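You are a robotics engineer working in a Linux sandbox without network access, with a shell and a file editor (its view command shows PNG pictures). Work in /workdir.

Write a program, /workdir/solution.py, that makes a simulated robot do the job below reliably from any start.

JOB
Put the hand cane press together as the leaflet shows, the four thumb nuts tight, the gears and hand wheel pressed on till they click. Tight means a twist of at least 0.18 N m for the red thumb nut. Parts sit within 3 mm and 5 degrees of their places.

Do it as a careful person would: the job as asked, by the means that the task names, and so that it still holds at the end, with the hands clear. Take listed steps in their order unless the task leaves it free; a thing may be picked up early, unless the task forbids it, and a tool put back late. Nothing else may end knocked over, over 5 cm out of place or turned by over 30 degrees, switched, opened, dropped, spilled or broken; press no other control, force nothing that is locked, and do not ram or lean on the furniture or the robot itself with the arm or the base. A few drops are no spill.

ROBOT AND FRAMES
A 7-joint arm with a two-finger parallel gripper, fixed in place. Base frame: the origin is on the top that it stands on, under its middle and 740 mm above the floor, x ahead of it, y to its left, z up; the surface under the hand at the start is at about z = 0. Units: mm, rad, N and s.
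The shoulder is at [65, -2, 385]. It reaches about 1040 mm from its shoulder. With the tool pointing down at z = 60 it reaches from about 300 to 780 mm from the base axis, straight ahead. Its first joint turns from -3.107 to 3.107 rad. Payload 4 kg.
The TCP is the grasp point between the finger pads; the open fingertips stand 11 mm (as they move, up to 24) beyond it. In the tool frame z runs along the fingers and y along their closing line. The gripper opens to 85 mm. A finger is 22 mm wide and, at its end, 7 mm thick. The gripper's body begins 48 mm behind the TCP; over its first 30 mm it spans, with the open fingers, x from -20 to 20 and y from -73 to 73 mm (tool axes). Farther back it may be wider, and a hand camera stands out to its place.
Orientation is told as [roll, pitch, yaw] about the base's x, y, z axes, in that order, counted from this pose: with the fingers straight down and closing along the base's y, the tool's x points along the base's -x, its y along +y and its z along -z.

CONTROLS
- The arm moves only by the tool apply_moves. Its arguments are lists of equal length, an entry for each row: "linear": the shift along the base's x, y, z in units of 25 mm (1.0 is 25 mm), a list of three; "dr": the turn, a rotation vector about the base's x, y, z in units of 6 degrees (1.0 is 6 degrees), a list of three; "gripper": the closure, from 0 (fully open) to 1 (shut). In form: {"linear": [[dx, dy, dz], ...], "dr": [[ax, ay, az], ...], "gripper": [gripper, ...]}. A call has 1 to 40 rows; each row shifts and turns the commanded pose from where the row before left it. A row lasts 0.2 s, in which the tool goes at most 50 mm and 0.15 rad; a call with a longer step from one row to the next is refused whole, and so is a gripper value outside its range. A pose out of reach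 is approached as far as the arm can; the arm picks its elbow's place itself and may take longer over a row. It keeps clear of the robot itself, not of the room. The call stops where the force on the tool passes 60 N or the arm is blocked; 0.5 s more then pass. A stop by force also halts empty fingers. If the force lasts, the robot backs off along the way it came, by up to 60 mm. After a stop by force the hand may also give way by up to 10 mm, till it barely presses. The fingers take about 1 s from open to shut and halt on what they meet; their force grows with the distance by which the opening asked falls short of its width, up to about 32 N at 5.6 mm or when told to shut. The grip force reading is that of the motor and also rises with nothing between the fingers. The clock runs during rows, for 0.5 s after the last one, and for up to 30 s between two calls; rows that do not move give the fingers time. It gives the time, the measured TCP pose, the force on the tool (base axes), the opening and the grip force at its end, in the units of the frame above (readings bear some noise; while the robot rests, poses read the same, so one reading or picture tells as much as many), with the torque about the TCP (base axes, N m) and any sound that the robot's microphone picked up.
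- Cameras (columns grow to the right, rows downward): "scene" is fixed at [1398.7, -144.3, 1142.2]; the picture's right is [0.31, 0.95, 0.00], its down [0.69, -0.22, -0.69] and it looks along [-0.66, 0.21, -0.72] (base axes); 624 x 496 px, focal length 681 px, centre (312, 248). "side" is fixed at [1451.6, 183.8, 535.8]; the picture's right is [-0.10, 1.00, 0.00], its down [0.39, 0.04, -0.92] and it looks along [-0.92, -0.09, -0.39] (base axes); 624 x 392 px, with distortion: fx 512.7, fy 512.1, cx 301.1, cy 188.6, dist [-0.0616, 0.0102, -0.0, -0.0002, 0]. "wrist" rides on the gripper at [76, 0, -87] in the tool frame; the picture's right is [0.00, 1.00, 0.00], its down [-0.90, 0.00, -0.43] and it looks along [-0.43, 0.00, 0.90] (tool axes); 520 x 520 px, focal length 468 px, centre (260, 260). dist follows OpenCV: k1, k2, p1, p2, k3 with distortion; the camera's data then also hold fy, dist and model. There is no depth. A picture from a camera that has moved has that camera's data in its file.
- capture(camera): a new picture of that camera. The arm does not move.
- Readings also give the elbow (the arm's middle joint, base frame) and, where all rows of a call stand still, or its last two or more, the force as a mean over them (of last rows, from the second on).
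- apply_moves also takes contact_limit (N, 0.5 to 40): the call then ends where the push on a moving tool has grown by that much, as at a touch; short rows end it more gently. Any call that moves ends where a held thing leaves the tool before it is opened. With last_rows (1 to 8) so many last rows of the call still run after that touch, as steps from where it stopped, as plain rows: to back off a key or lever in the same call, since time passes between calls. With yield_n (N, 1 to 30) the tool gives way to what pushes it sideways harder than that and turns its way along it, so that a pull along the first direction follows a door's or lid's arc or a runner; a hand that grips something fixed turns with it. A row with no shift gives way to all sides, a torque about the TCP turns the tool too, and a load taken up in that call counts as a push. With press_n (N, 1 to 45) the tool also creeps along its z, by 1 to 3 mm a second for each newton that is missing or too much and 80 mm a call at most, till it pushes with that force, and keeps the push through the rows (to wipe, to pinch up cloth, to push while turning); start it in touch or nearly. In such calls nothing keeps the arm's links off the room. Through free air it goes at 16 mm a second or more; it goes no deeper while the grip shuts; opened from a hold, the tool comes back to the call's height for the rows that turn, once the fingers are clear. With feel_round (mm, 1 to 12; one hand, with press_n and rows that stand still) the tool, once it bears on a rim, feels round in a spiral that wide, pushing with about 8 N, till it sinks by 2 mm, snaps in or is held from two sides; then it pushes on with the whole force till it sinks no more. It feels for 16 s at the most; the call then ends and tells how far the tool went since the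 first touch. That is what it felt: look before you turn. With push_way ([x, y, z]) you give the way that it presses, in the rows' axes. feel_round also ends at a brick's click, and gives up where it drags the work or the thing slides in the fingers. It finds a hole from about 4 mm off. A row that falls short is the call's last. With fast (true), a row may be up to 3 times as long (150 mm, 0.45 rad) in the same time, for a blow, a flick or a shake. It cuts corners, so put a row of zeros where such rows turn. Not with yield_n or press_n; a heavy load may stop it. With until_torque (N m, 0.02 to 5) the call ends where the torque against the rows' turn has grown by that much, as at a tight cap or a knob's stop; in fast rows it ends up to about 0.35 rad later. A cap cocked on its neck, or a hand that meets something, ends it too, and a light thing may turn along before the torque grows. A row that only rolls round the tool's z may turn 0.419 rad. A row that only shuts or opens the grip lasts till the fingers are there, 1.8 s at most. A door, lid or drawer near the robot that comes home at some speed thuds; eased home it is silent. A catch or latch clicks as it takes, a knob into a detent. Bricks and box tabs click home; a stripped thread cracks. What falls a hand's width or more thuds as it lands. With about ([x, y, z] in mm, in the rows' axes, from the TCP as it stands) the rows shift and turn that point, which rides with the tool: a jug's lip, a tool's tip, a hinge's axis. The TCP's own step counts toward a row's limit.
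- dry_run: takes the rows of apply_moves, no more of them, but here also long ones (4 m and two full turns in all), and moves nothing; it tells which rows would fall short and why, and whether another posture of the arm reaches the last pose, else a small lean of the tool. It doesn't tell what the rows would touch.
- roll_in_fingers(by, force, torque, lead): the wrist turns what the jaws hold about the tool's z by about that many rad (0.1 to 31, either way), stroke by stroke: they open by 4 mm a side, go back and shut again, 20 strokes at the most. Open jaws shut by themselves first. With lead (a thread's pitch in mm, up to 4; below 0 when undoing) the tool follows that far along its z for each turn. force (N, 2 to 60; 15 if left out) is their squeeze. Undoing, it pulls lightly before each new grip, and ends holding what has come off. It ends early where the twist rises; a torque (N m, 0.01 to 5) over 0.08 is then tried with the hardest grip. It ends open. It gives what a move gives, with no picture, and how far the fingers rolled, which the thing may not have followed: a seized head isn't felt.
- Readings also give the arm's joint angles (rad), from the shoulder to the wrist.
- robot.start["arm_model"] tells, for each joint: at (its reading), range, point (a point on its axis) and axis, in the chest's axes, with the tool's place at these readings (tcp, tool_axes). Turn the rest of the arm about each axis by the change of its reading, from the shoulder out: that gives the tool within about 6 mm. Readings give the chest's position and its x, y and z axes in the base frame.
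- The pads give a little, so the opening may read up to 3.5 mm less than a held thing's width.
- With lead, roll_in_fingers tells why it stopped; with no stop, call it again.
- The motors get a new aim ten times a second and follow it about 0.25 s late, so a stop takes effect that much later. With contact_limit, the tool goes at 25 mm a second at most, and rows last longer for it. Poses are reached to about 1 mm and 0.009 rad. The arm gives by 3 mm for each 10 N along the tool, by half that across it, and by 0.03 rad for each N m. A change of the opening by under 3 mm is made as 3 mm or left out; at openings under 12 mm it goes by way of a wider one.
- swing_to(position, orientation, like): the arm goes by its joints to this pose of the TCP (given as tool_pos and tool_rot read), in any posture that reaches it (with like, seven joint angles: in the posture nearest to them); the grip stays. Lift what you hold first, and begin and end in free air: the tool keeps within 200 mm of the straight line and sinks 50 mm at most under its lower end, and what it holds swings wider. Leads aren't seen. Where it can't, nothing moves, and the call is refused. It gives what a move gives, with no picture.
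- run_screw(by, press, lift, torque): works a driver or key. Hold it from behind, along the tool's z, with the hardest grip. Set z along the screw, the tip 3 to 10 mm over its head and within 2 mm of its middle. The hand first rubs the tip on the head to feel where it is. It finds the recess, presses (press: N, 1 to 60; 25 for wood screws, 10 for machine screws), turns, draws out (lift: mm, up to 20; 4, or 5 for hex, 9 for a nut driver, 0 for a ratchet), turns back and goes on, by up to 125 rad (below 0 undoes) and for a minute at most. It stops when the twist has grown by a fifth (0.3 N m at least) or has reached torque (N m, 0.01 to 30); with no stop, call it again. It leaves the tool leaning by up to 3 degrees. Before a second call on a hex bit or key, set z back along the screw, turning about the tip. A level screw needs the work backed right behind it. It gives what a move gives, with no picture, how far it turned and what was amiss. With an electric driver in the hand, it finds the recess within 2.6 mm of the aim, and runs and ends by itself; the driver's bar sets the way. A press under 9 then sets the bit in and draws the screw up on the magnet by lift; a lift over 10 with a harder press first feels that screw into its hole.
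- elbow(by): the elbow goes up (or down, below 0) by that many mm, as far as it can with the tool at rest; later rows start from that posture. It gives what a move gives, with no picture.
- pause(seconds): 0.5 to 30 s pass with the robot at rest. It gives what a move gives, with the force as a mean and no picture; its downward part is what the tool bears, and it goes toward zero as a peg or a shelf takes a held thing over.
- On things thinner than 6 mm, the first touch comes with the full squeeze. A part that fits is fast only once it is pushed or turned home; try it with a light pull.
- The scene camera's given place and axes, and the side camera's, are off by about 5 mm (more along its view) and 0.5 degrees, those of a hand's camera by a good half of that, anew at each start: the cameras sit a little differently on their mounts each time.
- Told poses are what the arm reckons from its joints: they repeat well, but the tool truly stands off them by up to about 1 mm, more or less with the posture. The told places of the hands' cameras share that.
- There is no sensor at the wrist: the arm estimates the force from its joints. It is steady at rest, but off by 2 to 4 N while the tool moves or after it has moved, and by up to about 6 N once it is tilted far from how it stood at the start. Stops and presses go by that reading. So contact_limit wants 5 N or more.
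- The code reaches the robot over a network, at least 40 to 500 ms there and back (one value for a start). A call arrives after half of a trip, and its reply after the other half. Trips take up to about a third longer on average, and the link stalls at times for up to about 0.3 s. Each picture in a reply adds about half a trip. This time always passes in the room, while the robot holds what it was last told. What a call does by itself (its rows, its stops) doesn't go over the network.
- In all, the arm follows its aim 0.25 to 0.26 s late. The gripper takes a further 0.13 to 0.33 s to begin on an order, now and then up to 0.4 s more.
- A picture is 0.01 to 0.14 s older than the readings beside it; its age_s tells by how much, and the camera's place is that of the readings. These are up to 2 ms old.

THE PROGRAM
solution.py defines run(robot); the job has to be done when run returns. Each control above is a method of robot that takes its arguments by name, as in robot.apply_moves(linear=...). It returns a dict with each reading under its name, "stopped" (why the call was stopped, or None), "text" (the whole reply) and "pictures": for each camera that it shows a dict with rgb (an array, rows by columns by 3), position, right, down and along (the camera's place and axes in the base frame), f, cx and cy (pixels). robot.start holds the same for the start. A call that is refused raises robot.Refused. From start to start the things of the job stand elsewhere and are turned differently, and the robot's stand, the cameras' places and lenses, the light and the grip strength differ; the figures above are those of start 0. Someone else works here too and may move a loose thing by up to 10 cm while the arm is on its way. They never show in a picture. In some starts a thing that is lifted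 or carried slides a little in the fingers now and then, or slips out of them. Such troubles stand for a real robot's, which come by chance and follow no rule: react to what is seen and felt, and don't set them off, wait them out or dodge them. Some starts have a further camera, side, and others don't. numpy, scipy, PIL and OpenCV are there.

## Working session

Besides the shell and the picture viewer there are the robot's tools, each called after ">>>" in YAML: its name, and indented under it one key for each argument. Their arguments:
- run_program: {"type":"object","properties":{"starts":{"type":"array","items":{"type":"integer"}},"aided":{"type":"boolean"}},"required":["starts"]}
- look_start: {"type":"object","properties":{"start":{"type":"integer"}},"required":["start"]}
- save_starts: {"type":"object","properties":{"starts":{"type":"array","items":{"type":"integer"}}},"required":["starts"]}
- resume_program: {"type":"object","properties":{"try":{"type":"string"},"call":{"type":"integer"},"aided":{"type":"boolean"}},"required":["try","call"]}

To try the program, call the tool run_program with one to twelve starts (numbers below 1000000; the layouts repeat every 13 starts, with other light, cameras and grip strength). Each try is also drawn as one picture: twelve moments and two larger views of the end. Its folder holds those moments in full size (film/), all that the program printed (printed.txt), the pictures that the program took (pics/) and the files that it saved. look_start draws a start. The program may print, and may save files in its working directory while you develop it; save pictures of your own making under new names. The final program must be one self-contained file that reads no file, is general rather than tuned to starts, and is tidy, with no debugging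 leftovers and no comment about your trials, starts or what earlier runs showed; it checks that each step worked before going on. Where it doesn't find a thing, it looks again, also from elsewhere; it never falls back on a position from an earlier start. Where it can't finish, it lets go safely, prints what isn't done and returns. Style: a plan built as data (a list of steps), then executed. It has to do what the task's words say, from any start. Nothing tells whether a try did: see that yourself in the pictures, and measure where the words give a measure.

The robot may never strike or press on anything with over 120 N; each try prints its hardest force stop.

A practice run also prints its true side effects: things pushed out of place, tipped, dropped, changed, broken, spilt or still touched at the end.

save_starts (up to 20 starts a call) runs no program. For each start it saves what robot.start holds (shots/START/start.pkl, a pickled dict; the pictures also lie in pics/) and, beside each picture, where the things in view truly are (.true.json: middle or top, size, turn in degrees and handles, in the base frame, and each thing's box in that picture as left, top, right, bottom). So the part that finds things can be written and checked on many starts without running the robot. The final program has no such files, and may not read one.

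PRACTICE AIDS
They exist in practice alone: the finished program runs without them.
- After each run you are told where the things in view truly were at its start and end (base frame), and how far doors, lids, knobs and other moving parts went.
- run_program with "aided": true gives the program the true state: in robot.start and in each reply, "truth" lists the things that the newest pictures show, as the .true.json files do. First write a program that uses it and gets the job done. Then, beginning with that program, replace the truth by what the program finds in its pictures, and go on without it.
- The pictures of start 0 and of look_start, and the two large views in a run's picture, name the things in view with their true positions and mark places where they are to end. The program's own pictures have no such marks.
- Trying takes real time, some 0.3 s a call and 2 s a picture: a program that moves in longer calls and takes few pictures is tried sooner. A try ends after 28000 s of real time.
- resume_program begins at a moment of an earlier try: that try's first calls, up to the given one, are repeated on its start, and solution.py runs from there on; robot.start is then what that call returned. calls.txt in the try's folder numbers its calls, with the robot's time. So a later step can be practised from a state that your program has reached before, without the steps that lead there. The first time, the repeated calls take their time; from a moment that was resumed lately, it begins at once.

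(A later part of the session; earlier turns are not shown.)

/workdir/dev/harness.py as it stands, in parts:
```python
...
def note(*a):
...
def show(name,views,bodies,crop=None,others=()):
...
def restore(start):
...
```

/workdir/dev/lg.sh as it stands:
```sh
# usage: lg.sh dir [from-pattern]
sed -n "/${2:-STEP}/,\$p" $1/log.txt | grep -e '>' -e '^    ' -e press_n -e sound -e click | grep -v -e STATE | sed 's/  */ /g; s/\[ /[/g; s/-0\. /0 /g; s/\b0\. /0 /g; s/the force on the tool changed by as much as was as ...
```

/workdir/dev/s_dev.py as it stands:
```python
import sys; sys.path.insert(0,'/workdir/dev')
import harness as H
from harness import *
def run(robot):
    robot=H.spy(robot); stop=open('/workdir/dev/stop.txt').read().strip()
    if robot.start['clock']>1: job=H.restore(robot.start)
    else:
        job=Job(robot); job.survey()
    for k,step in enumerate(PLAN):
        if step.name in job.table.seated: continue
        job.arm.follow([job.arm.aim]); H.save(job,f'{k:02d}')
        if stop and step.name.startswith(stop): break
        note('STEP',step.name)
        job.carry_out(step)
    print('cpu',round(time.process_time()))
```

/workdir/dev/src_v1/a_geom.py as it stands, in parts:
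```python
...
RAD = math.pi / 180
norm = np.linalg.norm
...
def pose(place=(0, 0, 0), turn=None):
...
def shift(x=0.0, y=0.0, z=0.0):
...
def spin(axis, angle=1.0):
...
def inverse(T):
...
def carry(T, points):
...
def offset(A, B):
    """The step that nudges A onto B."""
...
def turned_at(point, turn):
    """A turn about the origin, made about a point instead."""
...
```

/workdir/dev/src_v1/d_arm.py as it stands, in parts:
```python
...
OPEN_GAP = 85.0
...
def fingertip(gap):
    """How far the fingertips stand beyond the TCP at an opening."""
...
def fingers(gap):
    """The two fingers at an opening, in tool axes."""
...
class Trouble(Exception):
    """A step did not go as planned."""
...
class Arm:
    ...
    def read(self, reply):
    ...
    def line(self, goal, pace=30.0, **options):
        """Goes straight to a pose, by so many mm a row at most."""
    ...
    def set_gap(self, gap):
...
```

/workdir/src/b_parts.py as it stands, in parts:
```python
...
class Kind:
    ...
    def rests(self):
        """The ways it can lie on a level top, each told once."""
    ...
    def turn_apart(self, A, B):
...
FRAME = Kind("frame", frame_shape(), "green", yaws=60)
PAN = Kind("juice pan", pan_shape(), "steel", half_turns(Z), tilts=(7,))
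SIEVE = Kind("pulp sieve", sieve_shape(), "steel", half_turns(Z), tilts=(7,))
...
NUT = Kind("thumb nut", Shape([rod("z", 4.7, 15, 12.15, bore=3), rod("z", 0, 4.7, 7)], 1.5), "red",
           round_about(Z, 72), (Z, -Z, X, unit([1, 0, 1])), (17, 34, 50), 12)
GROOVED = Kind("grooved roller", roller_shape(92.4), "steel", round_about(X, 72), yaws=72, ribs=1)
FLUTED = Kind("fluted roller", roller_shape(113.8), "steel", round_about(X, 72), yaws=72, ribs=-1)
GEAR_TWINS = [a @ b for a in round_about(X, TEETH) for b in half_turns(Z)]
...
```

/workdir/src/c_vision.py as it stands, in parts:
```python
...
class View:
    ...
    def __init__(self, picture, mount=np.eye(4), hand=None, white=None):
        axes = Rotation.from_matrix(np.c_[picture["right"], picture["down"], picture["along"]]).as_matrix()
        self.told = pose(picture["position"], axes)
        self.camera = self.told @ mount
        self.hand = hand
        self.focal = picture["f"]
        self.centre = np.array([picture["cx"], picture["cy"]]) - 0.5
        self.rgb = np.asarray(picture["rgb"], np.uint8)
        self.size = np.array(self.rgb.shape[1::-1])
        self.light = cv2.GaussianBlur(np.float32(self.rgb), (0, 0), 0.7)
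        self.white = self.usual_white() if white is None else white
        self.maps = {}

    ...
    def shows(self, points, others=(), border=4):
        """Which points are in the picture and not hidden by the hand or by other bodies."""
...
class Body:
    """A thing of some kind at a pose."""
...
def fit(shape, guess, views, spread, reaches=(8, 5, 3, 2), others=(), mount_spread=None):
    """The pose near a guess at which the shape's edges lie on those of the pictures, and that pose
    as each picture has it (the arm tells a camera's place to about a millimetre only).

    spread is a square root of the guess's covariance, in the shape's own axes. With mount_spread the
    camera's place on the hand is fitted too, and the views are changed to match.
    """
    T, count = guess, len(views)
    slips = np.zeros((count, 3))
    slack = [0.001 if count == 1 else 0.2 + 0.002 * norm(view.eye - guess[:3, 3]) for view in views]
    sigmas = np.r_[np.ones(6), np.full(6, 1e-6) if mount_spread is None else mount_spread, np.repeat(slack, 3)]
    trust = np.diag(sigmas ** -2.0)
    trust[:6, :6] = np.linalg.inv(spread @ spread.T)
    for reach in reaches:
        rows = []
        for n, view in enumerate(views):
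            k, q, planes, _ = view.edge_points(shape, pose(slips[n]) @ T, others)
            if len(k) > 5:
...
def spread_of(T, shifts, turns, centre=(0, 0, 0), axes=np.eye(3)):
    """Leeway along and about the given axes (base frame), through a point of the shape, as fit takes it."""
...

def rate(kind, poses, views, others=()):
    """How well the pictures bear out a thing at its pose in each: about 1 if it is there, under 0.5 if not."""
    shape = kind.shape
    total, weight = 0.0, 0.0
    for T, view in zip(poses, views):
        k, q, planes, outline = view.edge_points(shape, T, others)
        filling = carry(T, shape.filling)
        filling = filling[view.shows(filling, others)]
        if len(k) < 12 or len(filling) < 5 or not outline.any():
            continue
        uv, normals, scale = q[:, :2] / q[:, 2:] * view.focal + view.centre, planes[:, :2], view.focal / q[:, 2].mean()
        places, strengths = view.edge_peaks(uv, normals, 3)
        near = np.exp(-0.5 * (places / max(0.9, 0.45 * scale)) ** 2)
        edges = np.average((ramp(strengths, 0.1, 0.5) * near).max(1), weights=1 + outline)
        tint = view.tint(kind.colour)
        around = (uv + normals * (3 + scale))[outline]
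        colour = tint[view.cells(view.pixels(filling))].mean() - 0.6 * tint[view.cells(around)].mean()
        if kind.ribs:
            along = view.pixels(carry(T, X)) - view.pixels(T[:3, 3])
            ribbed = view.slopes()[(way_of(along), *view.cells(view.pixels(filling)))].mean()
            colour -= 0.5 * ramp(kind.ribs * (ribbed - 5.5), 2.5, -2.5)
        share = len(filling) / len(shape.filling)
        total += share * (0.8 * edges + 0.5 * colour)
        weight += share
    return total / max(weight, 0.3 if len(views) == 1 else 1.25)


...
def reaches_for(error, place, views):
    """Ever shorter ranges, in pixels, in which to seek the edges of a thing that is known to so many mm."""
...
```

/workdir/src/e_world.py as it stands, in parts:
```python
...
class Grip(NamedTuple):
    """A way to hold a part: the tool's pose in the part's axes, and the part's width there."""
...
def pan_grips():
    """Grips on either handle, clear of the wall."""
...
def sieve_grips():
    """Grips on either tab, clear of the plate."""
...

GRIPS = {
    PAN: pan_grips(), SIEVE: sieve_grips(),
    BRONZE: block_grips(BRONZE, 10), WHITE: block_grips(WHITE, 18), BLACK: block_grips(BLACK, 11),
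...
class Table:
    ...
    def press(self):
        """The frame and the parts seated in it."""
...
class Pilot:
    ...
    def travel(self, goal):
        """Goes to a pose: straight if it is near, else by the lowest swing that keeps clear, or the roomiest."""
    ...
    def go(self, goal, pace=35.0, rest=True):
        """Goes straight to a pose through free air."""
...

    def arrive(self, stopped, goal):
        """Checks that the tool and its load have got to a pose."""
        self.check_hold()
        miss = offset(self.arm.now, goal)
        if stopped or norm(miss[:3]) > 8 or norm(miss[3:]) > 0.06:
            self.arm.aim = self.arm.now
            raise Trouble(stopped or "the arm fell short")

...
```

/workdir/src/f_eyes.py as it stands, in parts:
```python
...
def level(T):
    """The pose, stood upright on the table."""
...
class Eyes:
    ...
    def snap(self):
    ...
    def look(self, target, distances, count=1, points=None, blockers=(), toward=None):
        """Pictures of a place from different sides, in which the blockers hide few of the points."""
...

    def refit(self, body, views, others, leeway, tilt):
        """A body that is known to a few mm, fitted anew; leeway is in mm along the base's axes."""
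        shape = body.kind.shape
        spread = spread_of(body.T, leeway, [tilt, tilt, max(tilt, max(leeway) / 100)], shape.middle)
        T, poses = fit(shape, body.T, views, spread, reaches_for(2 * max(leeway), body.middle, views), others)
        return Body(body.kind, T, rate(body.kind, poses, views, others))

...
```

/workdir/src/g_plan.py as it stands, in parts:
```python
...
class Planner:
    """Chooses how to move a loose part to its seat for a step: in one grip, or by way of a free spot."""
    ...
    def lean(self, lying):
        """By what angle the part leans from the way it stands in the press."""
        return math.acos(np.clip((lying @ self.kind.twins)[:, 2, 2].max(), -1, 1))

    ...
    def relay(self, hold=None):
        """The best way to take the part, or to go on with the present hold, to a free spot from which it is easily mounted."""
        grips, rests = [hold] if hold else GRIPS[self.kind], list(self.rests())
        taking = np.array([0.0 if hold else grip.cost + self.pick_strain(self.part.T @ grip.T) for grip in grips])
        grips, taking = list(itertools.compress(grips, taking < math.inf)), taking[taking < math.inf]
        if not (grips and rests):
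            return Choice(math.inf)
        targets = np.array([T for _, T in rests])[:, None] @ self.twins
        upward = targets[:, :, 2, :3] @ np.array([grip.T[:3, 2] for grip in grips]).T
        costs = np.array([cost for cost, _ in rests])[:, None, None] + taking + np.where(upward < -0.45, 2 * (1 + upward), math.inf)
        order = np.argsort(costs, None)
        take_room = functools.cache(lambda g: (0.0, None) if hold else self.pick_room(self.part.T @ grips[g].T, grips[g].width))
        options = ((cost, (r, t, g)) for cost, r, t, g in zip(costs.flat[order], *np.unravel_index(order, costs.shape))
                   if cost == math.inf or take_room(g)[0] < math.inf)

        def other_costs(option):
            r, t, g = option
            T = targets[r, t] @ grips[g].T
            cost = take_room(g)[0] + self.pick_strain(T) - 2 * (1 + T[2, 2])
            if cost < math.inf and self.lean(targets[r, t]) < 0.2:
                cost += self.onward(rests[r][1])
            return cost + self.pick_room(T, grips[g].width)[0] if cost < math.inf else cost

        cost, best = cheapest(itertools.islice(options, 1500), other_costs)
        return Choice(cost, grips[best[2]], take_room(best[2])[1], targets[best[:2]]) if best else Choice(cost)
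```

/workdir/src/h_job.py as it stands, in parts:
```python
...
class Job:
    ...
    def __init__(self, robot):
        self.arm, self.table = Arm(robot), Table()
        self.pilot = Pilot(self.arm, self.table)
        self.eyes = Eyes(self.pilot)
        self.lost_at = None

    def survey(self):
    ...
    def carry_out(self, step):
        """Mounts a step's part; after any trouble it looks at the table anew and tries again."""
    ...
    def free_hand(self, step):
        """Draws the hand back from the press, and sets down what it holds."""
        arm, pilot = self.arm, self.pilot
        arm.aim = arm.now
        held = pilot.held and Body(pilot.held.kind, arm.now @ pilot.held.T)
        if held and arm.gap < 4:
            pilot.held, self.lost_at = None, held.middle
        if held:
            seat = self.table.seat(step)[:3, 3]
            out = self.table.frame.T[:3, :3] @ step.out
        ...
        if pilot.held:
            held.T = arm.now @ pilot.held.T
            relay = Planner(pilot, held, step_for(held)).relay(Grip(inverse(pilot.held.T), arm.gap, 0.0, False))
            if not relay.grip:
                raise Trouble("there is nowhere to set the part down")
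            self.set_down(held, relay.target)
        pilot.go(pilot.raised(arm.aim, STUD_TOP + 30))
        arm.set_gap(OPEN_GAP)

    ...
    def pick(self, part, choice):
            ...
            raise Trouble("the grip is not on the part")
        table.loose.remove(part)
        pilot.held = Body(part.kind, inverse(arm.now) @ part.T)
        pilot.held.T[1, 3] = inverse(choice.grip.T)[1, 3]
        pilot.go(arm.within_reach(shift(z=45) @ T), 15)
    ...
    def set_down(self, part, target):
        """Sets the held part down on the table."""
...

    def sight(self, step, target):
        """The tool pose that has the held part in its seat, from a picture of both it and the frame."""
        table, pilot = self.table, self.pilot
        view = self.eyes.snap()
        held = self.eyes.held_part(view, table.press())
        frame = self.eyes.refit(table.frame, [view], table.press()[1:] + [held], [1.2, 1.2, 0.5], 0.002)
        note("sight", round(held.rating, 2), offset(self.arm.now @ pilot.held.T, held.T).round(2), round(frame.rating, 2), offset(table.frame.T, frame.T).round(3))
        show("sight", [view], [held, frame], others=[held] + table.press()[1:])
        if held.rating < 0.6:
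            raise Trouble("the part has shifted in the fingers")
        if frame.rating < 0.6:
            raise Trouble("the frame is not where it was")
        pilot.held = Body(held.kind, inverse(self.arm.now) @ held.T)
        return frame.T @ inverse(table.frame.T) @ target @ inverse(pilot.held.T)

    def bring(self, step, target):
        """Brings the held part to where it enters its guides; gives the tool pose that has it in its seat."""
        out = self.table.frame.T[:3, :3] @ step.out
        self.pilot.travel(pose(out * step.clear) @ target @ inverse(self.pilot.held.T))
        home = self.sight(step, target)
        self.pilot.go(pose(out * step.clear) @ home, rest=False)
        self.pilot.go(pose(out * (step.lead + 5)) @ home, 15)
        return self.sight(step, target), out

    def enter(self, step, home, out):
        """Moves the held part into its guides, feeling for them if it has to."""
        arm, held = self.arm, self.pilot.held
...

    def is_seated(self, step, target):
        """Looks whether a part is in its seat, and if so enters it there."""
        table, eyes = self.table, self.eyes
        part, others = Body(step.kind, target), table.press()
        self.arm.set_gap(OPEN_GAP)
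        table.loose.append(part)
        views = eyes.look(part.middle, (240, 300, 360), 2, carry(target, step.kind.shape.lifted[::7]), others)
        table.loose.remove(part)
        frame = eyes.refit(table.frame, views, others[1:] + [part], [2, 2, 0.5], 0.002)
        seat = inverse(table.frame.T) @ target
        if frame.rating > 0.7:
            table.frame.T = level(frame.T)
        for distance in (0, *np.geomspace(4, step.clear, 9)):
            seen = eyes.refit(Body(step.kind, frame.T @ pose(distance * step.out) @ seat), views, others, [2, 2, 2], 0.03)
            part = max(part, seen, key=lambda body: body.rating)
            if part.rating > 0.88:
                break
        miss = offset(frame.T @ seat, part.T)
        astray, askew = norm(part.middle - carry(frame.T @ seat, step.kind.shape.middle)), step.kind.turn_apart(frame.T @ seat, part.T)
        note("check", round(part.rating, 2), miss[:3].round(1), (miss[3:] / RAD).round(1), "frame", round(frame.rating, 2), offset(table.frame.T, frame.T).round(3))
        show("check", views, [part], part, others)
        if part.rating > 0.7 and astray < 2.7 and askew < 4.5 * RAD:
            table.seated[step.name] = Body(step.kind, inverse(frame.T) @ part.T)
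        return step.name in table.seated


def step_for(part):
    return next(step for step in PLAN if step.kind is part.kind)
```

```bash
cd /workdir; for s in 0 2 5; do echo == $s; bash dev/lg.sh runs/018_start$s STEP 170 | head -12; done; echo == 1; bash dev/lg.sh runs/018_start1 STEP 170 | grep -v -e search -e hover -e gripped -e entry| head -48; echo == 9;  bash dev/lg.sh runs/018_start9 STEP 150 | grep -e STEP -e sight -e laid -e check -e felt -e carried; python3 dev/mont.py $(ls runs/018_start{0,2,5}/*sight.jpg) $(ls runs/018_start1/*sight.jpg | tail -1) -c 3
```

```text
== 0
 > STEP juice pan
 > search [('juice pan', 0.89, [707.6, -159.2, 8.4, -0.1, -0.0, 64.0])] 1.4s
 > search ('NONE', ['pulp sieve']) 1.1s
 > choice 0.16 inf
 > pick 40 0.0 [0 0 -1.] [0 0 -1.]
 > hover 0.92 [-0.13 -0.5 1.42 0 -0.01 0 ]
 > gripped 22.1 21.6 [-0.29 0.28 -0.34 0 0 0 ]
 > sight 0.87 [-0.55 -0.13 -0.2 0.01 0.02 0 ] 0.0 [0 0 0 0 0 0.]
 > TROUBLE the frame is not where it was [561. 219. 240.]
 > TROUBLE there is nowhere to set the part down [561. 219. 240.]
 > TROUBLE there is nowhere to set the part down [561. 219. 240.]
 > TROUBLE there is nowhere to set the part down [561. 219. 241.]
== 2
 > STEP juice pan
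 > search [('juice pan', 0.92, [254.6, -269.1, 8.0, -0.1, 0.1, 44.8])] 0.6s
 > search ('NONE', ['yoke']) 0.0s
 > choice 1.42 inf
 > pick 40 0.0 [0 0 -1.] [0 0 -1.]
 > hover 0.8 [-0.32 0.15 1.05 0 0 0 ]
 > gripped 22.0 21.6 [-0.09 0.31 -0.27 0 0 0 ]
 > sight 0.63 [-0.89 -1.31 17.06 0.29 0.01 0.01] 0.83 [-0.344 0.486 0.3 0.002 -0.001 0 ]
 > TROUBLE stopped in row 11: the force on the tool passed its limit at 65 N (the readings are from after the stop); the commanded pose is now the measured one [544. -126
 > TROUBLE there is nowhere to set the part down [544. -127. 237.]
 > TROUBLE there is nowhere to set the part down [544. -127. 237.]
 > TROUBLE there is nowhere to set the part down [544. -127. 238.]
== 5
 > STEP juice pan
 > search [('juice pan', 0.88, [269.5, 40.1, 8.6, -0.1, -0.1, 90.0])] 1.4s
 > search ('NONE', ['pulp sieve', 'bronze bearing']) 1.4s
 > choice 1.52 inf
 > pick 40 0.5 [-0.21 0 -0.98] [0 0.21 -0.98]
 > hover 0.81 [0.25 0.05 0.83 0 0 0 ]
 > gripped 22.1 21.6 [-0.04 -0.29 0.32 0 0 0 ]
 > sight 0.8 [-0.08 -1.22 0.1 0 0 0 ] 0.99 [-0.146 0.13 -0.06 -0.001 -0.001 0 ]
 > sight 0.83 [-0.15 -1.17 0.44 0 0 0 ] 0.54 [-0.621 0.588 0.082 -0.001 0.002 -0.001]
 > TROUBLE the frame is not where it was [411. 483. 62.]
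 > TROUBLE there is nowhere to set the part down [411. 483. 240.]
 > TROUBLE there is nowhere to set the part down [411. 483. 240.]
== 1
 > STEP juice pan
 > choice 1.3 inf
 > pick 40 1.0 [0.4 -0.03 -0.92] [0 -0.41 -0.91]
 > sight 0.76 [-0.23 -1.58 0.03 0 0.01 0 ] 0.92 [-0.103 0.372 0.098 0 0 0.001]
 > sight 0.76 [0.68 -0.2 -0.24 0 0 0 ] 0.96 [-0.034 0.543 -0.216 0.001 0.003 0.004]
 > entered stopped in row 3: TOUCH 6.5 lead 6
#82 t229.4 apply_moves 3 {'press_n': 8, 'feel_round': 3, 'push_way': [-0.0, -0.0, -1.0]} p[269.9, -317.5, 49.6] f[-0.3, -0.1, 2.8] gap22.1/34.1 J-0.215,-0.555 stopped in 
 
 > felt -1.3 [-1.08 -0.01 1.94 0 -0.02 0 ]
 > laid -2.0 None [0.36 0.01 1.32 0 0 0 ] [-0.2 0.4 2.2]
 > check 0.88 [0.3 -0.4 0.9] [0.2 -0.2 0.6] frame 0.9 [0 0 -0.175 -0.001 0 0 ]
 > STEP pulp sieve
 > choice 2.86 inf
 > pick 40 0.5 [0 0.21 -0.98] [0 0.21 -0.98]
 > sight 0.99 [0.35 -0.41 0.4 -0.01 0 0 ] 0.87 [-0.137 -0.172 -0.082 -0.002 0.001 0 ]
 > sight 1.03 [0 0.83 -0.74 0 -0.01 0 ] 0.71 [-0.568 0.678 0.085 -0.001 0.001 0.004]
 > entered None 2.1 lead 6
 > laid -2.0 stopped in row 1: TOUCH [0.32 0.37 -0.77 0 0 0 ] [-0.6 0.9 1.1]
 > check 1.0 [-0.1 -1. 1.1] [0 -0.2 0 ] frame 0.92 [0 0 -0.047 -0.002 -0.001 0 ]
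 > STEP bronze bearing on the drive side
 > choice 1.78 inf
 > pick 40 0.0 [-0.01 0 -1. ] [0 0 -1.]
 > sight 1.1 [-0.54 -0.08 -0.05 0 0.01 0 ] 0.91 [0.147 -0.054 0.042 -0.001 -0.002 0 ]
 > sight 1.11 [-0.14 0.13 0.24 0.01 0 0 ] 0.86 [0.205 -0.196 0.195 -0.001 -0.002 0.001]
 > entered None 95.7 lead 104
 > laid 24.0 None [-0.06 -0.42 -23.93 0 0 0 ] [0 -1.9 1.3]
 > check 1.03 [-0.3 0.5 0.8] [0.2 -0.1 0 ] frame 0.95 [0 0 -0.092 -0.001 0.001 0 ]
 > STEP bronze bearing on the far side
 > choice 2.29 inf
 > pick 40 0.0 [0 0.01 -1. ] [0 0 -1.]
 > sight 1.09 [0.41 -0.57 -2.83 0.01 -0.01 -0.01] 0.93 [-0.19 -0.483 0.139 0.001 0.001 0 ]
 > sight 1.09 [0.04 0.32 -0.37 0.01 0 0 ] 0.91 [-0.114 -0.332 0.008 -0.001 0 0 ]
 > entered None 95.9 lead 104
 > laid 20.0 None [0.07 0.38 -20.69 0 0 0 ] [0.7 -0.6 -1.1]
 > check 1.01 [0.1 -0.4 0.9] [-0.3 0.1 -0.1] frame 0.9 [0 0 -0.063 0 -0.001 0 ]
 > STEP grooved roller
 > choice 0.4 inf
 > pick 62 0.0 [0 0 -1.] [0 -0.5 -0.87]
 > sight 0.92 [0.44 0.29 0.64 0 0 0 ] 0.83 [0.06 0.454 0.164 0 0 0 ]
 > sight 1.04 [-0.13 0.34 -2.02 0 0 0 ] 0.39 [0.259 1.047 -0.216 0.001 0 0 ]
 > TROUBLE the frame is not where it was [333. -289. 121.]
 > TROUBLE there is nowhere to set the part down [334. -290. 224.]
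 > TROUBLE there is nowhere to set the part down [333. -290. 224.]
 > TROUBLE there is nowhere to set the part down [334. -290. 225.]
 > TROUBLE there is nowhere to set the part down [334. -290. 225.]
 > TROUBLE there is nowhere to set the part down [334. -290. 225.]
== 9
 > STEP juice pan
 > sight 0.81 [0.11 0.1 1.51 -0.01 0 0 ] 0.87 [-0.56 0.187 0.074 0 0.001 0.001]
 > sight 0.8 [-0.06 -3.36 -2.63 -0.02 0 0 ] 0.94 [0.069 0.197 -0.105 0 0 0.013]
 > felt -1.9 [-2.34 -0.56 2.42 0 -0.01 0 ]
 > laid -2.0 None [0.46 -0.08 1.88 0 0 0 ] [0.6 -0.9 -0.7]
 > check 0.9 [-0.6 -0.7 0.6] [0.1 0.1 0.5] frame 0.9 [0 0 0.129 -0.002 0 0 ]
 > STEP pulp sieve
 > sight 0.93 [0.2 0.59 0.71 -0.01 0 -0.01] 0.86 [-0.379 -0.013 0.168 0 0.001 0.001]
 > sight 1.01 [-0.33 0.34 -0.41 0 0 0.01] 0.89 [-0.25 0.191 -0.249 -0.001 -0.001 -0.002]
 > felt 1.1 [-2.35 0.76 -0.57 0 -0.01 0 ]
 > laid 0.0 None [-0.1 0.15 -1.06 0 0 0 ] [0.3 0.7 1.8]
 > check 1.02 [-0.4 1.3 0.6] [-0.1 -0.1 -0.2] frame 0.95 [0 0 0.077 0.001 0 0 ]
 > STEP bronze bearing on the drive side
 > sight 1.1 [0.2 -0.5 -0.09 0 0 0 ] 0.89 [-0.296 -0.461 0.365 -0.002 -0.001 -0.002]
 > sight 1.09 [0.14 -0.23 0.08 0 0 0 ] 0.85 [-0.146 -0.544 0.423 -0.001 -0.001 0 ]
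 > laid 24.0 None [-0.14 0.28 -23.59 0 0 0 ] [1.8 -0.6 -1.6]
 > check 1.04 [0.1 0.2 0.8] [0.7 0.3 -0.9] frame 0.9 [0 0 0.006 -0.001 0.001 0 ]
 > STEP bronze bearing on the far side
 > sight 1.14 [0.53 -0.14 1.2 0 0 0 ] 0.91 [0.354 0.332 0.189 -0.001 0.001 -0.001]
 > sight 1.14 [-0.46 -0.02 -0.17 0 0 0 ] 0.89 [0.166 0.22 0.002 -0.001 0.002 0 ]
 > laid 24.0 None [0.27 0.04 -23.81 0 0 0 ] [0.7 -1.7 -2.3]
 > check 1.04 [-0.4 0.3 0.4] [0.3 0.2 -0.1] frame 0.9 [0 0 -0.033 -0.001 -0.001 0 ]
 > STEP grooved roller
 > sight 0.98 [0.24 0.05 0.64 0 0 0 ] 0.91 [0.517 0.125 0.719 -0.001 -0.003 0.001]
 > sight 0.97 [0.1 -0.05 0.04 0 0.01 0 ] 0.86 [0.396 0.347 0.019 0 -0.002 0.002]
 > laid -2.0 stopped in row 4: TOUCH [0.4 0.18 -1.33 0 -0.01 0 ] [-0.8 -1.2 -5. ]
 > check 0.9 [0.5 0.3 0.9] [-0.3 0.3 -0.2] frame 0.89 [0 0 0.039 -0.001 -0.001 0 ]
 > STEP white spacer bearing on the drive side
 > sight 0.84 [-0.4 1.23 -0.86 -0.01 0 0 ] 0.91 [0.019 -0.235 0.078 -0.002 -0.001 -0.003]
 > sight 0.81 [0.08 -0.12 -0.14 0 0 0 ] 0.88 [-0.158 -0.256 0.261 -0.001 0 -0.001]
 > laid -2.0 None [0.12 0.31 0.37 0 0 0 ] [0.8 -0.9 1.6]
 > check 0.85 [-0.3 -0.3 2.6] [-0.2 -0.2 -0.4] frame 0.73 [0 0 0.049 -0.002 0 0 ]
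 > STEP white spacer bearing on the far side
 > sight 0.85 [0.38 -0.47 -0.43 0 0 0.01] 0.95 [-0.022 0.794 0.323 0 0.002 0.001]
 > sight 0.87 [0.07 -0.25 0.29 0 0 0 ] 0.93 [-0.051 0.605 0.264 0 0.002 0.001]
 > laid -2.0 None [0.04 0.11 -0.04 0 0 -0.01] [0.7 -0.9 4.8]
 > check 0.86 [0 0.5 2.4] [0 -0.3 0.4] frame 0.69 [0.501 0.358 0.049 -0.001 0 -0.001]
 > STEP fluted roller
 > sight 0.92 [0.57 -0.03 1.48 0 0.01 0 ] 0.9 [0.6 0.481 0.435 0 -0.002 0 ]
 > sight 0.96 [0.13 0.44 0.44 0 0 0 ] 0.81 [0.618 0.686 0.302 -0.001 0.001 0 ]
 > laid -2.0 stopped in row 4: TOUCH [-0.04 0.06 -1.72 0 -0.01 0 ] [1.5 -1.9 -3.7]
 > check 0.91 [0.4 0.2 0.4] [0.8 -0.1 0 ] frame 0.6 [0.254 0.069 0.062 -0.002 0 -0.001]
 > STEP black pressure bearing on the drive side
 > sight 1.02 [0.77 0.22 -0.14 0.01 0 0 ] 0.95 [0.915 -0.027 0.15 -0.001 -0.001 0.001]
 > sight 1.04 [0 -0.11 0.05 0 0 0 ] 0.89 [0.689 0.156 0.421 0.001 -0.001 -0.002]
 > laid -2.0 None [-0.15 -0.78 -0.08 0 0 0 ] [0.1 -0.6 4.1]
 > check 0.94 [0.6 0.4 0.5] [1. -0.2 0.1] frame 0.58 [0.306 0.019 0.073 -0.001 -0.001 -0.001]
 > STEP black pressure bearing on the far side
 > sight 1.03 [0.35 -1.24 -0.39 -0.01 0 0.01] 0.94 [-0.013 0.704 0.544 0 0.001 0.001]
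 > sight 1.01 [-0.08 1.33 0.01 0.04 0 0 ] 0.93 [0.069 0.12 0.835 0 0.001 0.001]
 > laid -2.0 None [0.5 0.13 0.15 0 0 0 ] [2.2 1.3 3.1]
 > check 0.96 [0.4 0.1 1.1] [0.8 -0.4 -0.2] frame 0.59 [0.132 0.216 0.039 -0.001 0.001 0 ]
 > STEP yoke on the drive side
 > sight 0.87 [1.04 0.23 -0.43 0.01 -0.01 0 ] 0.96 [0.644 0.089 0.383 -0.001 -0.001 0 ]
 > sight 0.85 [-0.31 0.01 0.1 0 0.01 0 ] 0.94 [0.531 0.102 0.237 0 -0.001 -0.001]
 > laid -2.0 None [0.2 -0.57 -0.88 0 0 0 ] [-0.8 -0.7 3.2]
 > check 0.84 [0.4 -0.4 0.9] [-0.1 -1.6 0 ] frame 0.59 [0.426 -0.11 0.058 -0.001 -0.001 -0.001]
 > STEP yoke on the far side
 > sight 1.14 [0.09 -0.71 0.44 0.01 0 0 ] 0.92 [-0.193 0.533 0.374 -0.001 0.001 -0.002]
 > sight 1.16 [0.21 0.22 -0.06 0 0 0 ] 0.93 [0.078 -0.251 0.806 -0.001 0 0.002]
 > laid -2.0 stopped in row 4: TOUCH [0.08 0.09 -0.88 0 0.01 -0.01] [1.3 -0.9 0.8]
 > check 0.87 [0.1 -0.5 0.9] [0 1. 0.4] frame 0.55 [0.129 0.289 0.116 0 0.001 0.002]
```

View /workdir/v/a.png

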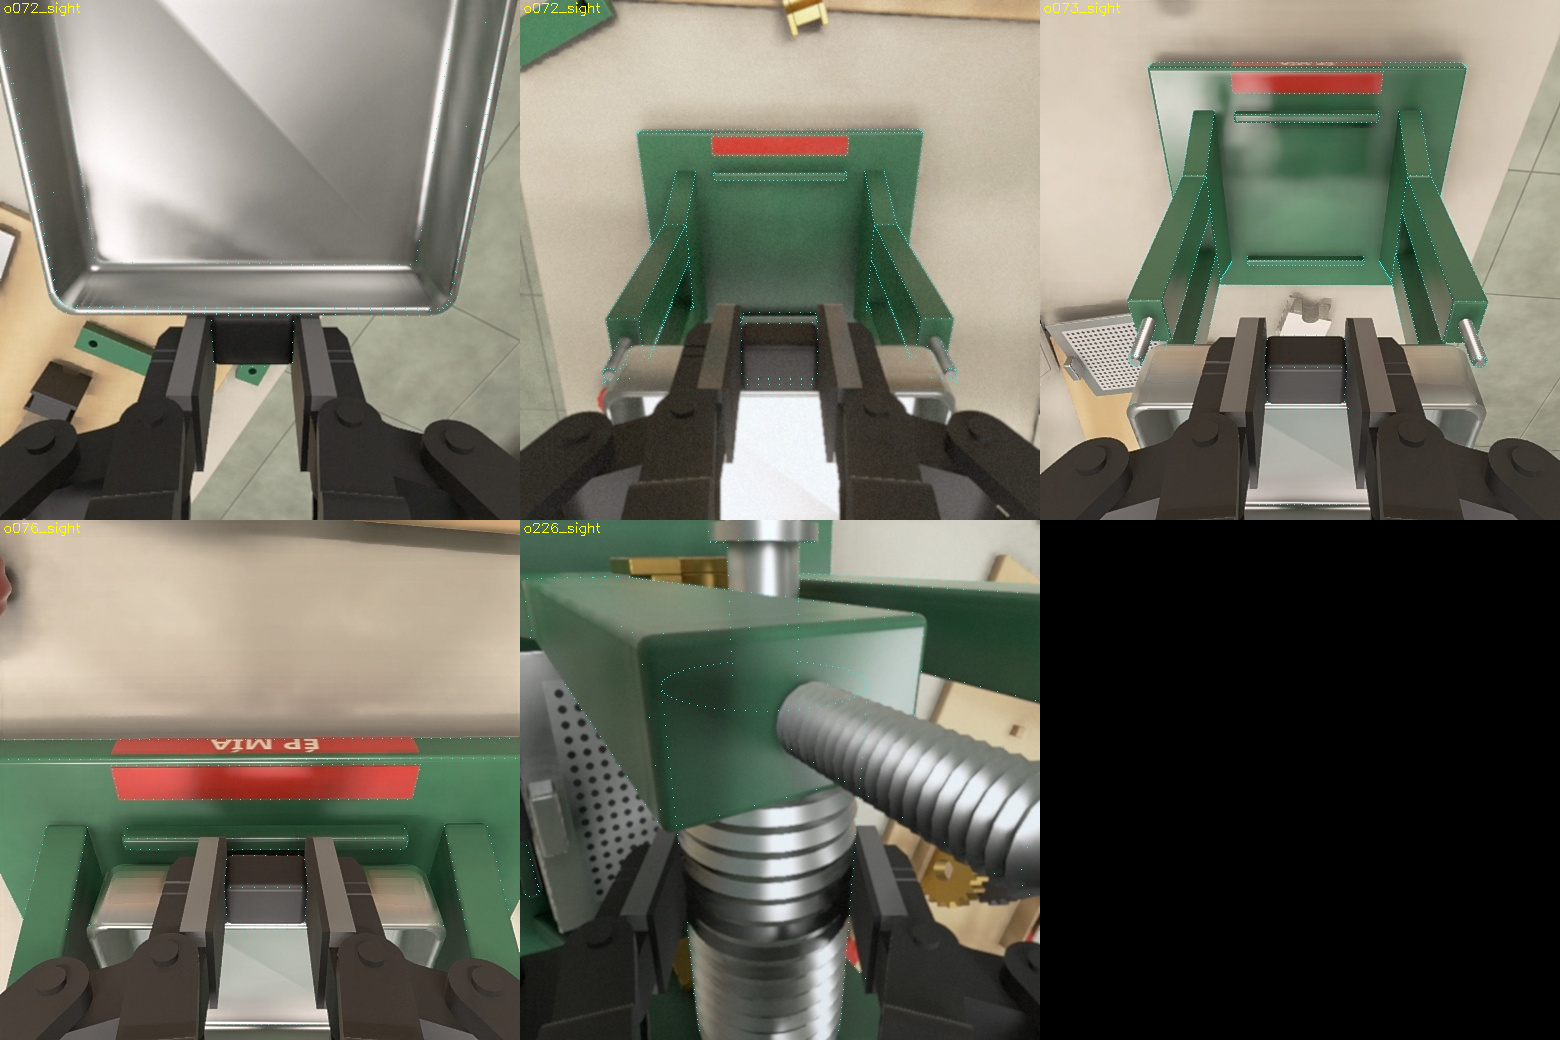

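```bash
cd /workdir && sed -n '/gripped/,/TROUBLE/p' runs/018_start2/log.txt | cut -c1-150; ls runs/018_start2/pics | tail -3; ls runs/018_start9/*sight* | head -2;  python3 - <<'EOF'
import cv2,glob,numpy as np
a=cv2.imread(sorted(glob.glob('/workdir/runs/018_start2/pics/*wrist.png'))[-1]); b=cv2.imread(glob.glob('/workdir/runs/018_start2/o072_sight.jpg')[0]); c=cv2.imread(sorted(glob.glob('/workdir/runs/018_start9/o*_sight.jpg'))[0]); d=cv2.imread(sorted(glob.glob('/workdir/runs/018_start9/o*_sight.jpg'))[1])
r=lambda i: cv2.resize(i[280:,60:460],None,fx=2,fy=2,interpolation=cv2.INTER_CUBIC)
cv2.imwrite('/workdir/v/a.png',np.vstack([np.hstack([r(a),r(b)]),np.hstack([r(c),r(d)])]))
EOF
```

```text
  > gripped 22.0 21.6 [-0.09  0.31 -0.27  0.   -0.   -0.  ]
#68 t226.6 apply_moves 6  p[299.8, -315.2, 89.7] f[1.1, 1.3, -0.6] gap22.0/41.7 J-0.009,0.136  
#69 t229.2 apply_moves 7  p[299.7, -315.1, 266.0] f[0.5, 0.0, -2.3] gap22.0/42.1 J-0.003,0.143  
#70 t236.6 swing_to   p[533.6, -134.0, 266.1] f[1.1, 0.3, -1.6] gap22.0/41.9 J-0.017,-2.042  
#71 t238.2 apply_moves 3  p[533.3, -133.3, 239.5] f[0.5, 0.9, -1.9] gap22.0/41.6 J-0.012,-2.04  
#72 t238.2 capture  {'camera': 'wrist'} 
  > sight 0.63 [-0.89 -1.31 17.06  0.29  0.01  0.01] 0.83 [-0.344  0.486  0.3    0.002 -0.001  0.   ]
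#73 t242.1 apply_moves 4  p[539.7, -126.8, 241.1] f[0.2, 0.4, 1.0] gap22.0/42.0 J0.112,-2.255  
#74 t245.4 apply_moves 14  p[544.5, -126.4, 132.9] f[-1.0, 1.1, 2.3] gap22.0/41.9 J0.106,-2.318 stopped in row 11: the force on the tool passed its li
  > TROUBLE stopped in row 11: the force on the tool passed its limit at 65 N (the readings are from after the stop); the commanded pose is now the me
083_wrist.png
092_wrist.json
092_wrist.png
runs/018_start9/o073_sight.jpg
runs/018_start9/o076_sight.jpg
```

View /workdir/v/a.png

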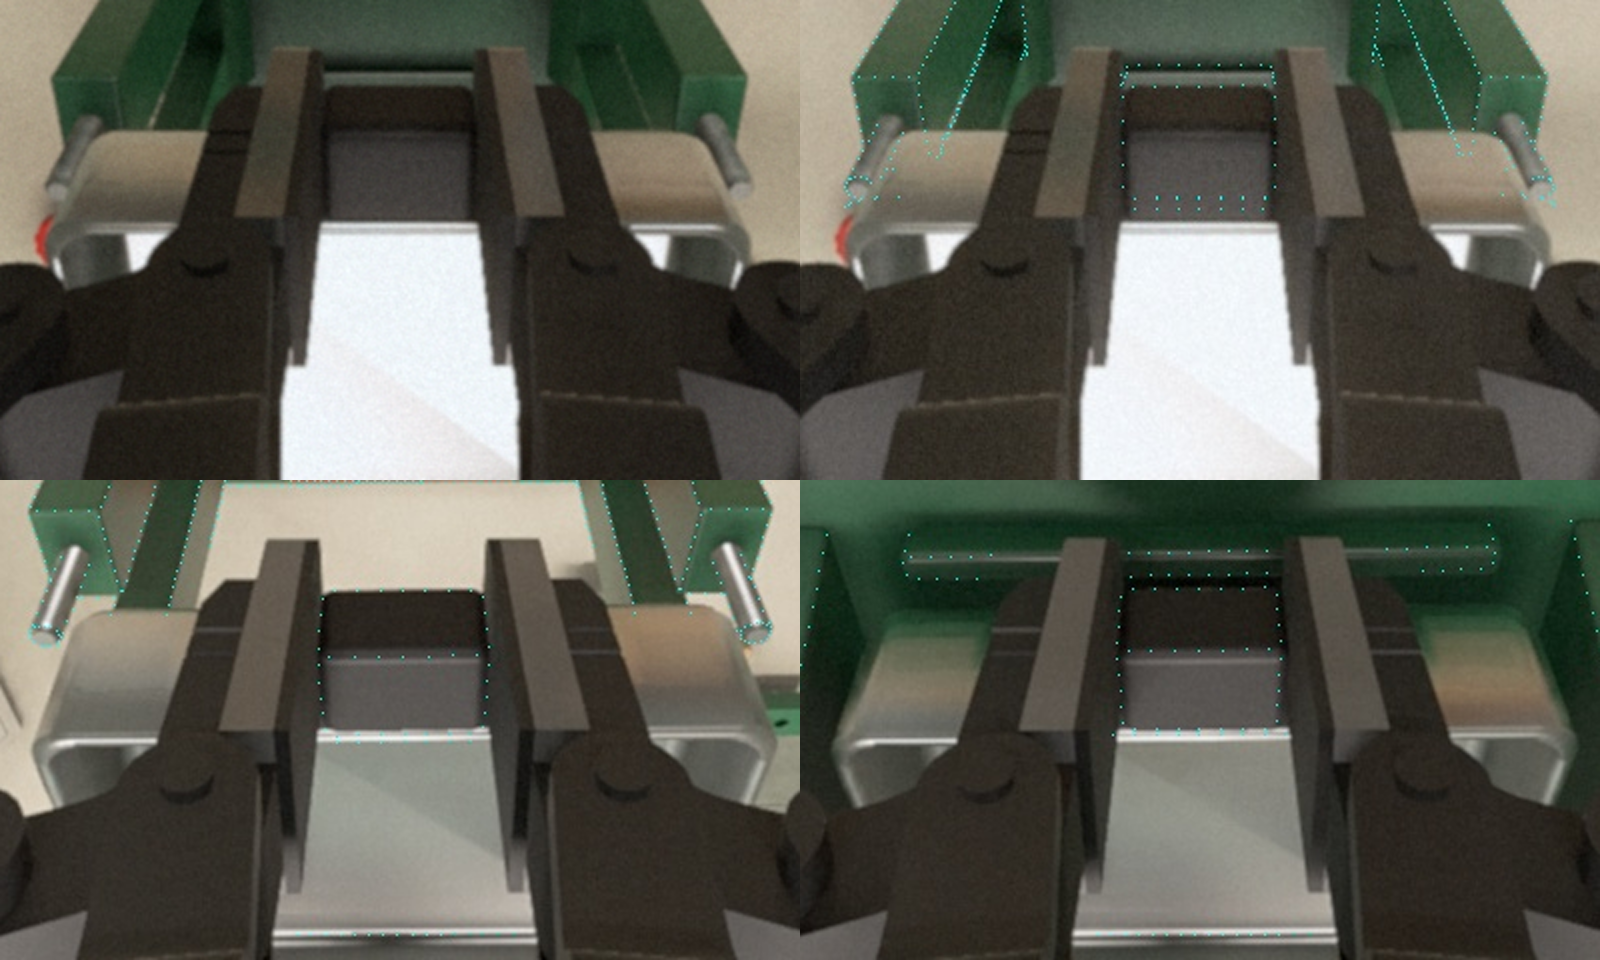

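```bash
cd /workdir && python3 - <<'EOF'
p='/workdir/src/e_world.py'; s=open(p).read()
s=s.replace('''GRIPS = {
    PAN: pan_grips(), SIEVE: sieve_grips(),''','''def in_view(grips):
    """The grips, with a cost on those that have the part on the side away from the camera."""
    return [grip._replace(cost=grip.cost + 3 * (inverse(grip.T)[0, 3] < 0)) for grip in grips]


GRIPS = {
    PAN: in_view(pan_grips()), SIEVE: in_view(sieve_grips()),''')
s=s.replace('''    def arrive(self, stopped, goal):''','''    def ease(self, goal):
        """Goes straight to a pose, slowly enough to stop at a touch."""
        self.arrive(self.arm.line(goal, 5, contact_limit=10) and "the hand or its load met something", goal)

    def arrive(self, stopped, goal):''')
open(p,'w').write(s)

p='/workdir/src/c_vision.py'; s=open(p).read()
s=s.replace('''        self.hand = hand
''','''        self.hand = hand
        self.slack = 1.0
''')
s=s.replace("slack = [0.001 if count == 1 else 0.2 + 0.002 * norm(view.eye - guess[:3, 3]) for view in views]",
            "slack = [0.001 if count == 1 else view.slack * (0.2 + 0.002 * norm(view.eye - guess[:3, 3])) for view in views]")
s=s.replace('''def rate(kind, poses, views, others=()):
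    """How well the pictures bear out a thing at its pose in each: about 1 if it is there, under 0.5 if not."""''',
'''def rate(kind, poses, views, others=(), enough=None):
    """How well the pictures bear out a thing at its pose in each: about 1 if it is there, under 0.5 if not.

    The rating is cut where the shares of the thing that show in the pictures add up to less than enough.
    """''')
s=s.replace("return total / max(weight, 0.3 if len(views) == 1 else 1.25)","return total / max(weight, enough or (0.3 if len(views) == 1 else 1.25))")
open(p,'w').write(s)

p='/workdir/src/f_eyes.py'; s=open(p).read()
a=s.index("    def refit(")
s=s[:a]+'''    def refit(self, body, views, others, leeway, tilt, enough=None):
        """A body that is known to a few mm, fitted anew; leeway is in mm along the base's axes."""
        shape = body.kind.shape
        spread = spread_of(body.T, leeway, [tilt, tilt, max(tilt, max(leeway) / 100)], shape.middle)
        T, poses = fit(shape, body.T, views, spread, reaches_for(2 * max(leeway), body.middle, views), others)
        return Body(body.kind, T, rate(body.kind, poses, views, others, enough))

    def register(self, views, others):
        """Renews the frame's pose from close pictures, and sets their cameras right by it."""
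        frame = self.table.frame
        spread = spread_of(frame.T, [2, 2, 0.5], [0.002, 0.002, 0.015])
        T, poses = fit(FRAME.shape, frame.T, views, spread, reaches_for(4, frame.middle, views), others)
        note("register", round(rate(FRAME, poses, views, others, 0.2), 2), offset(frame.T, T).round(3))
        if rate(FRAME, poses, views, others, 0.2) < 0.6:
            raise Trouble("the frame is not where it was")
        frame.T = level(T)
        for view, seen in zip(views, poses):
            view.camera, view.slack = frame.T @ inverse(seen) @ view.camera, 0.3

    def held_part(self, view, others):
        """The held part as a picture shows it: where it was last known or, if that is much likelier, slid in the fingers."""
        tool, held = self.arm.now, self.pilot.held
        kind, pivot = held.kind, carry(inverse(held.T), (0, 0, fingertip(self.arm.gap) - 6))

        def near(down, aside, tip):
            guess = tool @ shift(aside, 0, down) @ held.T @ turned_at(pivot, spin(held.T[1, :3], tip))
            spread = spread_of(guess, [1, 1, 1], [0.015, 0.06, 0.015], pivot, tool[:3, :3])
            T, poses = fit(kind.shape, guess, [view], spread, (14, 9, 6, 4, 3, 2), others)
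            return Body(kind, T, rate(kind, poses, [view], others))

        usual = near(0, 0, 0)
        if usual.rating > 0.85:
            return usual
        slid = max(itertools.starmap(near, itertools.product((-4, 0, 4, 8), (-4, 0, 4), (-0.3, -0.15, 0, 0.15, 0.3))),
                   key=lambda body: body.rating)
        return slid if slid.rating > max(0.7, usual.rating + 0.08) else usual
'''
open(p,'w').write(s)

p='/workdir/src/g_plan.py'; s=open(p).read()
s=s.replace('''        grips, rests = [hold] if hold else GRIPS[self.kind], list(self.rests())
''','''        grips, rests = [hold] if hold else GRIPS[self.kind], list(self.rests())
        if hold and norm((self.part.middle - self.table.frame.middle)[:2]) > 110:
            rests.append((-1.0, self.part.T))
''')
s=s.replace('''            if cost < math.inf and self.lean(targets[r, t]) < 0.2:
''','''            if cost < math.inf and self.lean(targets[r, t]) < 0.2 and not hold:
''')
s=s.replace('''        """The best way to take the part, or to go on with the present hold, to a free spot from which it is easily mounted."""''',
'''        """The best way to take the part to a free spot from which it is easily mounted.

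        With the hold that the hand has on it now, it may also go back to where it came from.
        """''')
open(p,'w').write(s)
p='/workdir/src/b_parts.py'; s=open(p).read()
s=s.replace("yaws=72, ribs=1)","yaws=72, ribs=1, stands=False)").replace("yaws=72, ribs=-1)","yaws=72, ribs=-1, stands=False)")
open(p,'w').write(s)
p='/workdir/src/g_plan.py'; s=open(p).read()
s=s.replace('''        return math.acos(np.clip((lying @ self.kind.twins)[:, 2, 2].max(), -1, 1))''','''        return math.acos(np.clip((lying @ self.kind.twins)[:, 2, 2].max(), -1, 1))''')
open(p,'w').write(s)

p='/workdir/src/h_job.py'; s=open(p).read()
s=s.replace("        self.lost_at = None\n","        self.taken = self.lost_at = None\n",1)
s=s.replace('''            held.T = arm.now @ pilot.held.T
            relay = Planner(pilot, held, step_for(held)).relay(Grip(inverse(pilot.held.T), arm.gap, 0.0, False))
''','''            relay = Planner(pilot, self.taken, step_for(held)).relay(Grip(inverse(pilot.held.T), arm.gap, 0.0, False))
''').replace("self.set_down(held, relay.target)","self.set_down(self.taken, relay.target)")
s=s.replace('''        table.loose.remove(part)
        pilot.held = Body(part.kind''','''        table.loose.remove(part)
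        self.taken = part
        pilot.held = Body(part.kind''')
a=s.index("    def sight("); b=s.index("    def enter(")
s=s[:a]+'''    def sight(self, step, target):
        """The tool pose that has the held part in its seat, from a picture of it and, as far as it shows, the frame."""
        table, pilot = self.table, self.pilot
        view = self.eyes.snap()
        held = self.eyes.held_part(view, table.press())
        frame = self.eyes.refit(table.frame, [view], table.press()[1:] + [held], [1.2, 1.2, 0.5], 0.002, 0.1)
        note("sight", round(held.rating, 2), offset(self.arm.now @ pilot.held.T, held.T).round(2), round(frame.rating, 2), offset(table.frame.T, frame.T).round(3))
        show("sight", [view], [held, frame], others=[held] + table.press()[1:])
        if held.rating < 0.5:
            raise Trouble("the part has shifted in the fingers")
        if frame.rating < 0.4 and view.shows(carry(frame.T, FRAME.shape.filling), [held]).mean() > 0.5:
            raise Trouble("the frame is not where it was")
        pilot.held = Body(held.kind, inverse(self.arm.now) @ held.T)
        seat = frame.T @ inverse(table.frame.T) @ target if frame.rating > 0.75 else target
        return seat @ inverse(pilot.held.T)

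    def bring(self, step, target):
        """Brings the held part to where it enters its guides; gives the tool pose that has it in its seat."""
        out = self.table.frame.T[:3, :3] @ step.out
        self.pilot.travel(pose(out * step.clear) @ target @ inverse(self.pilot.held.T))
        home = self.sight(step, target)
        self.pilot.go(pose(out * step.clear) @ home, rest=False)
        self.pilot.ease(pose(out * (step.lead + 5)) @ home)
        return self.sight(step, target), out

'''+s[b:]
a=s.index("    def is_seated("); b=s.index("def step_for")
s=s[:a]+'''    def is_seated(self, step, target):
        """Looks whether a part is in its seat, and if so enters it there."""
        table, eyes = self.table, self.eyes
        part, seat = Body(step.kind, target), inverse(table.frame.T) @ target
        self.arm.set_gap(OPEN_GAP)
        table.loose.append(part)
        try:
            views = eyes.look(part.middle, (240, 300, 360), 2, carry(target, step.kind.shape.lifted[::7]), table.press())
        finally:
            table.loose.remove(part)
        eyes.register(views, table.press()[1:] + [part])
        others, proper = table.press(), Body(step.kind, table.frame.T @ seat)
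        for distance in (0, *np.geomspace(4, step.clear, 9)):
            seen = eyes.refit(Body(step.kind, table.frame.T @ pose(distance * step.out) @ seat), views, others, [2, 2, 2], 0.03)
            part = max(part, seen, key=lambda body: body.rating)
            if part.rating > 0.88:
                break
        miss = offset(proper.T, part.T)
        note("check", round(part.rating, 2), miss[:3].round(1), (miss[3:] / RAD).round(1))
        show("check", views, [part], part, others)
        if part.rating > 0.7 and norm(part.middle - proper.middle) < 2.8 and step.kind.turn_apart(proper.T, part.T) < 4.5 * RAD:
            table.seated[step.name] = Body(step.kind, inverse(table.frame.T) @ part.T)
        return step.name in table.seated

    def screw(self, step, target):
        """Sets the held nut on its stud and turns it down till it is tight."""
        arm = self.arm
        home, out = self.bring(step, target)
        self.pilot.go(pose(out * (step.lead + 2.5)) @ home)
        stopped = arm.line(pose(out * 2) @ home, 2, contact_limit=6)
        note("on stud", stopped, offset(home, arm.now).round(2), arm.force)
        show("nut", [self.eyes.snap()], [])
        for _ in range(3):
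            arm.read(arm.robot.roll_in_fingers(by=31, force=15, torque=0.25, lead=1.0))
            arm.aim = arm.now
            note("rolled", offset(home, arm.now).round(2), arm.force, arm.reply["ft_torque"])
            show("nut", [self.eyes.snap()], [Body(NUT, target)])
        self.pilot.held = None
        self.pilot.go(pose(out * step.clear) @ arm.now)


'''+s[b:]
open(p,'w').write(s)
p='/workdir/dev/harness.py'; s=open(p).read()
s+="    if not hasattr(job,'taken'): job.taken=None\n"
open(p,'w').write(s)
p='/workdir/dev/s_dev.py'; s=open(p).read()
s=s.replace("job.carry_out(step)","job.carry_out(step)").replace("    if robot.start['clock']>1: job=H.restore(robot.start)","    if robot.start['clock']>1: job=H.restore(robot.start); h_job.ATTEMPTS=int(open('/workdir/dev/tries.txt').read())")
open(p,'w').write(s)
EOF
echo 1 > dev/tries.txt; echo "thumb nut 2" > dev/stop.txt; cp dev/s_dev.py solution.py; tail -2 runs/018_start9/calls.txt
```

```text
491 1059.5 s capture
492 1060.9 s apply_moves
```

>>> resume_program:
  try: "018_start9"
  call: 492

```text
start 9: the program ran to its end; ended at 1312 s after 42 calls; force stops 0; side effects: none; picture: runs/019_start9/film.png
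truly, at the start (base frame, mm): green cane press frame middle [578.0, 24.0, 95.0], turned -41.0 degrees; steel juice pan middle [228.0, -271.0, 19.0], turned 117.0 degrees; pulp sieve middle [355.0, -109.0, 19.0], turned 46.0 degrees; bronze bearing middle [332.0, -354.0, 18.0], turned 129.0 degrees; white spacer bearing middle [522.0, -161.0, 27.0], turned 138.0 degrees; black pressure bearing middle [347.0, -219.0, 27.0], turned -35.0 degrees; green yoke middle [413.0, -160.0, 14.0], turned 135.0 degrees; bronze bearing middle [379.0, -372.0, 18.0], turned 46.0 degrees; white spacer bearing middle [417.0, -333.0, 31.0], turned 46.0 degrees; black pressure bearing middle [455.0, -293.0, 27.0], turned 46.0 degrees; green yoke middle [540.0, -263.0, 14.0], turned -129.0 degrees; grooved short roller middle [734.0, 232.0, 30.0], turned 134.0 degrees; fluted long roller middle [688.0, 292.0, 30.0], turned 136.0 degrees; red thumb nut middle [773.0, 36.0, 16.0], turned 171.0 degrees; red thumb nut middle [846.0, 56.0, 16.0], turned -115.0 degrees; red thumb nut middle [944.0, 134.0, 11.0], turned -70.0 degrees
truly, at the end (base frame, mm): green cane press frame middle [578.0, 24.0, 95.0], turned -41.0 degrees; steel juice pan middle [577.0, 23.0, 28.0], turned -42.0 degrees; pulp sieve middle [577.0, 23.0, 44.0], turned 138.0 degrees; bronze bearing middle [626.0, -18.0, 75.0], turned -42.0 degrees; white spacer bearing middle [530.0, 66.0, 108.0], turned -42.0 degrees; black pressure bearing middle [530.0, 66.0, 150.0], turned 138.0 degrees; green yoke middle [530.0, 66.0, 175.0], turned -41.0 degrees; bronze bearing middle [530.0, 67.0, 75.0], turned -42.0 degrees; white spacer bearing middle [626.0, -19.0, 108.0], turned 138.0 degrees; black pressure bearing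 middle [626.0, -19.0, 150.0], turned -41.0 degrees; green yoke middle [626.0, -19.0, 175.0], turned 139.0 degrees; grooved short roller middle [585.0, 18.0, 84.0], turned -132.0 degrees; fluted long roller middle [592.0, 12.0, 130.0], turned -133.0 degrees; red thumb nut middle [644.0, 2.0, 187.0], turned -158.0 degrees; red thumb nut middle [846.0, 56.0, 16.0], turned -115.0 degrees; red thumb nut middle [944.0, 134.0, 11.0], turned -70.0 degrees
resumed 018_start9/state_492_12.pkl
cpu 7
```

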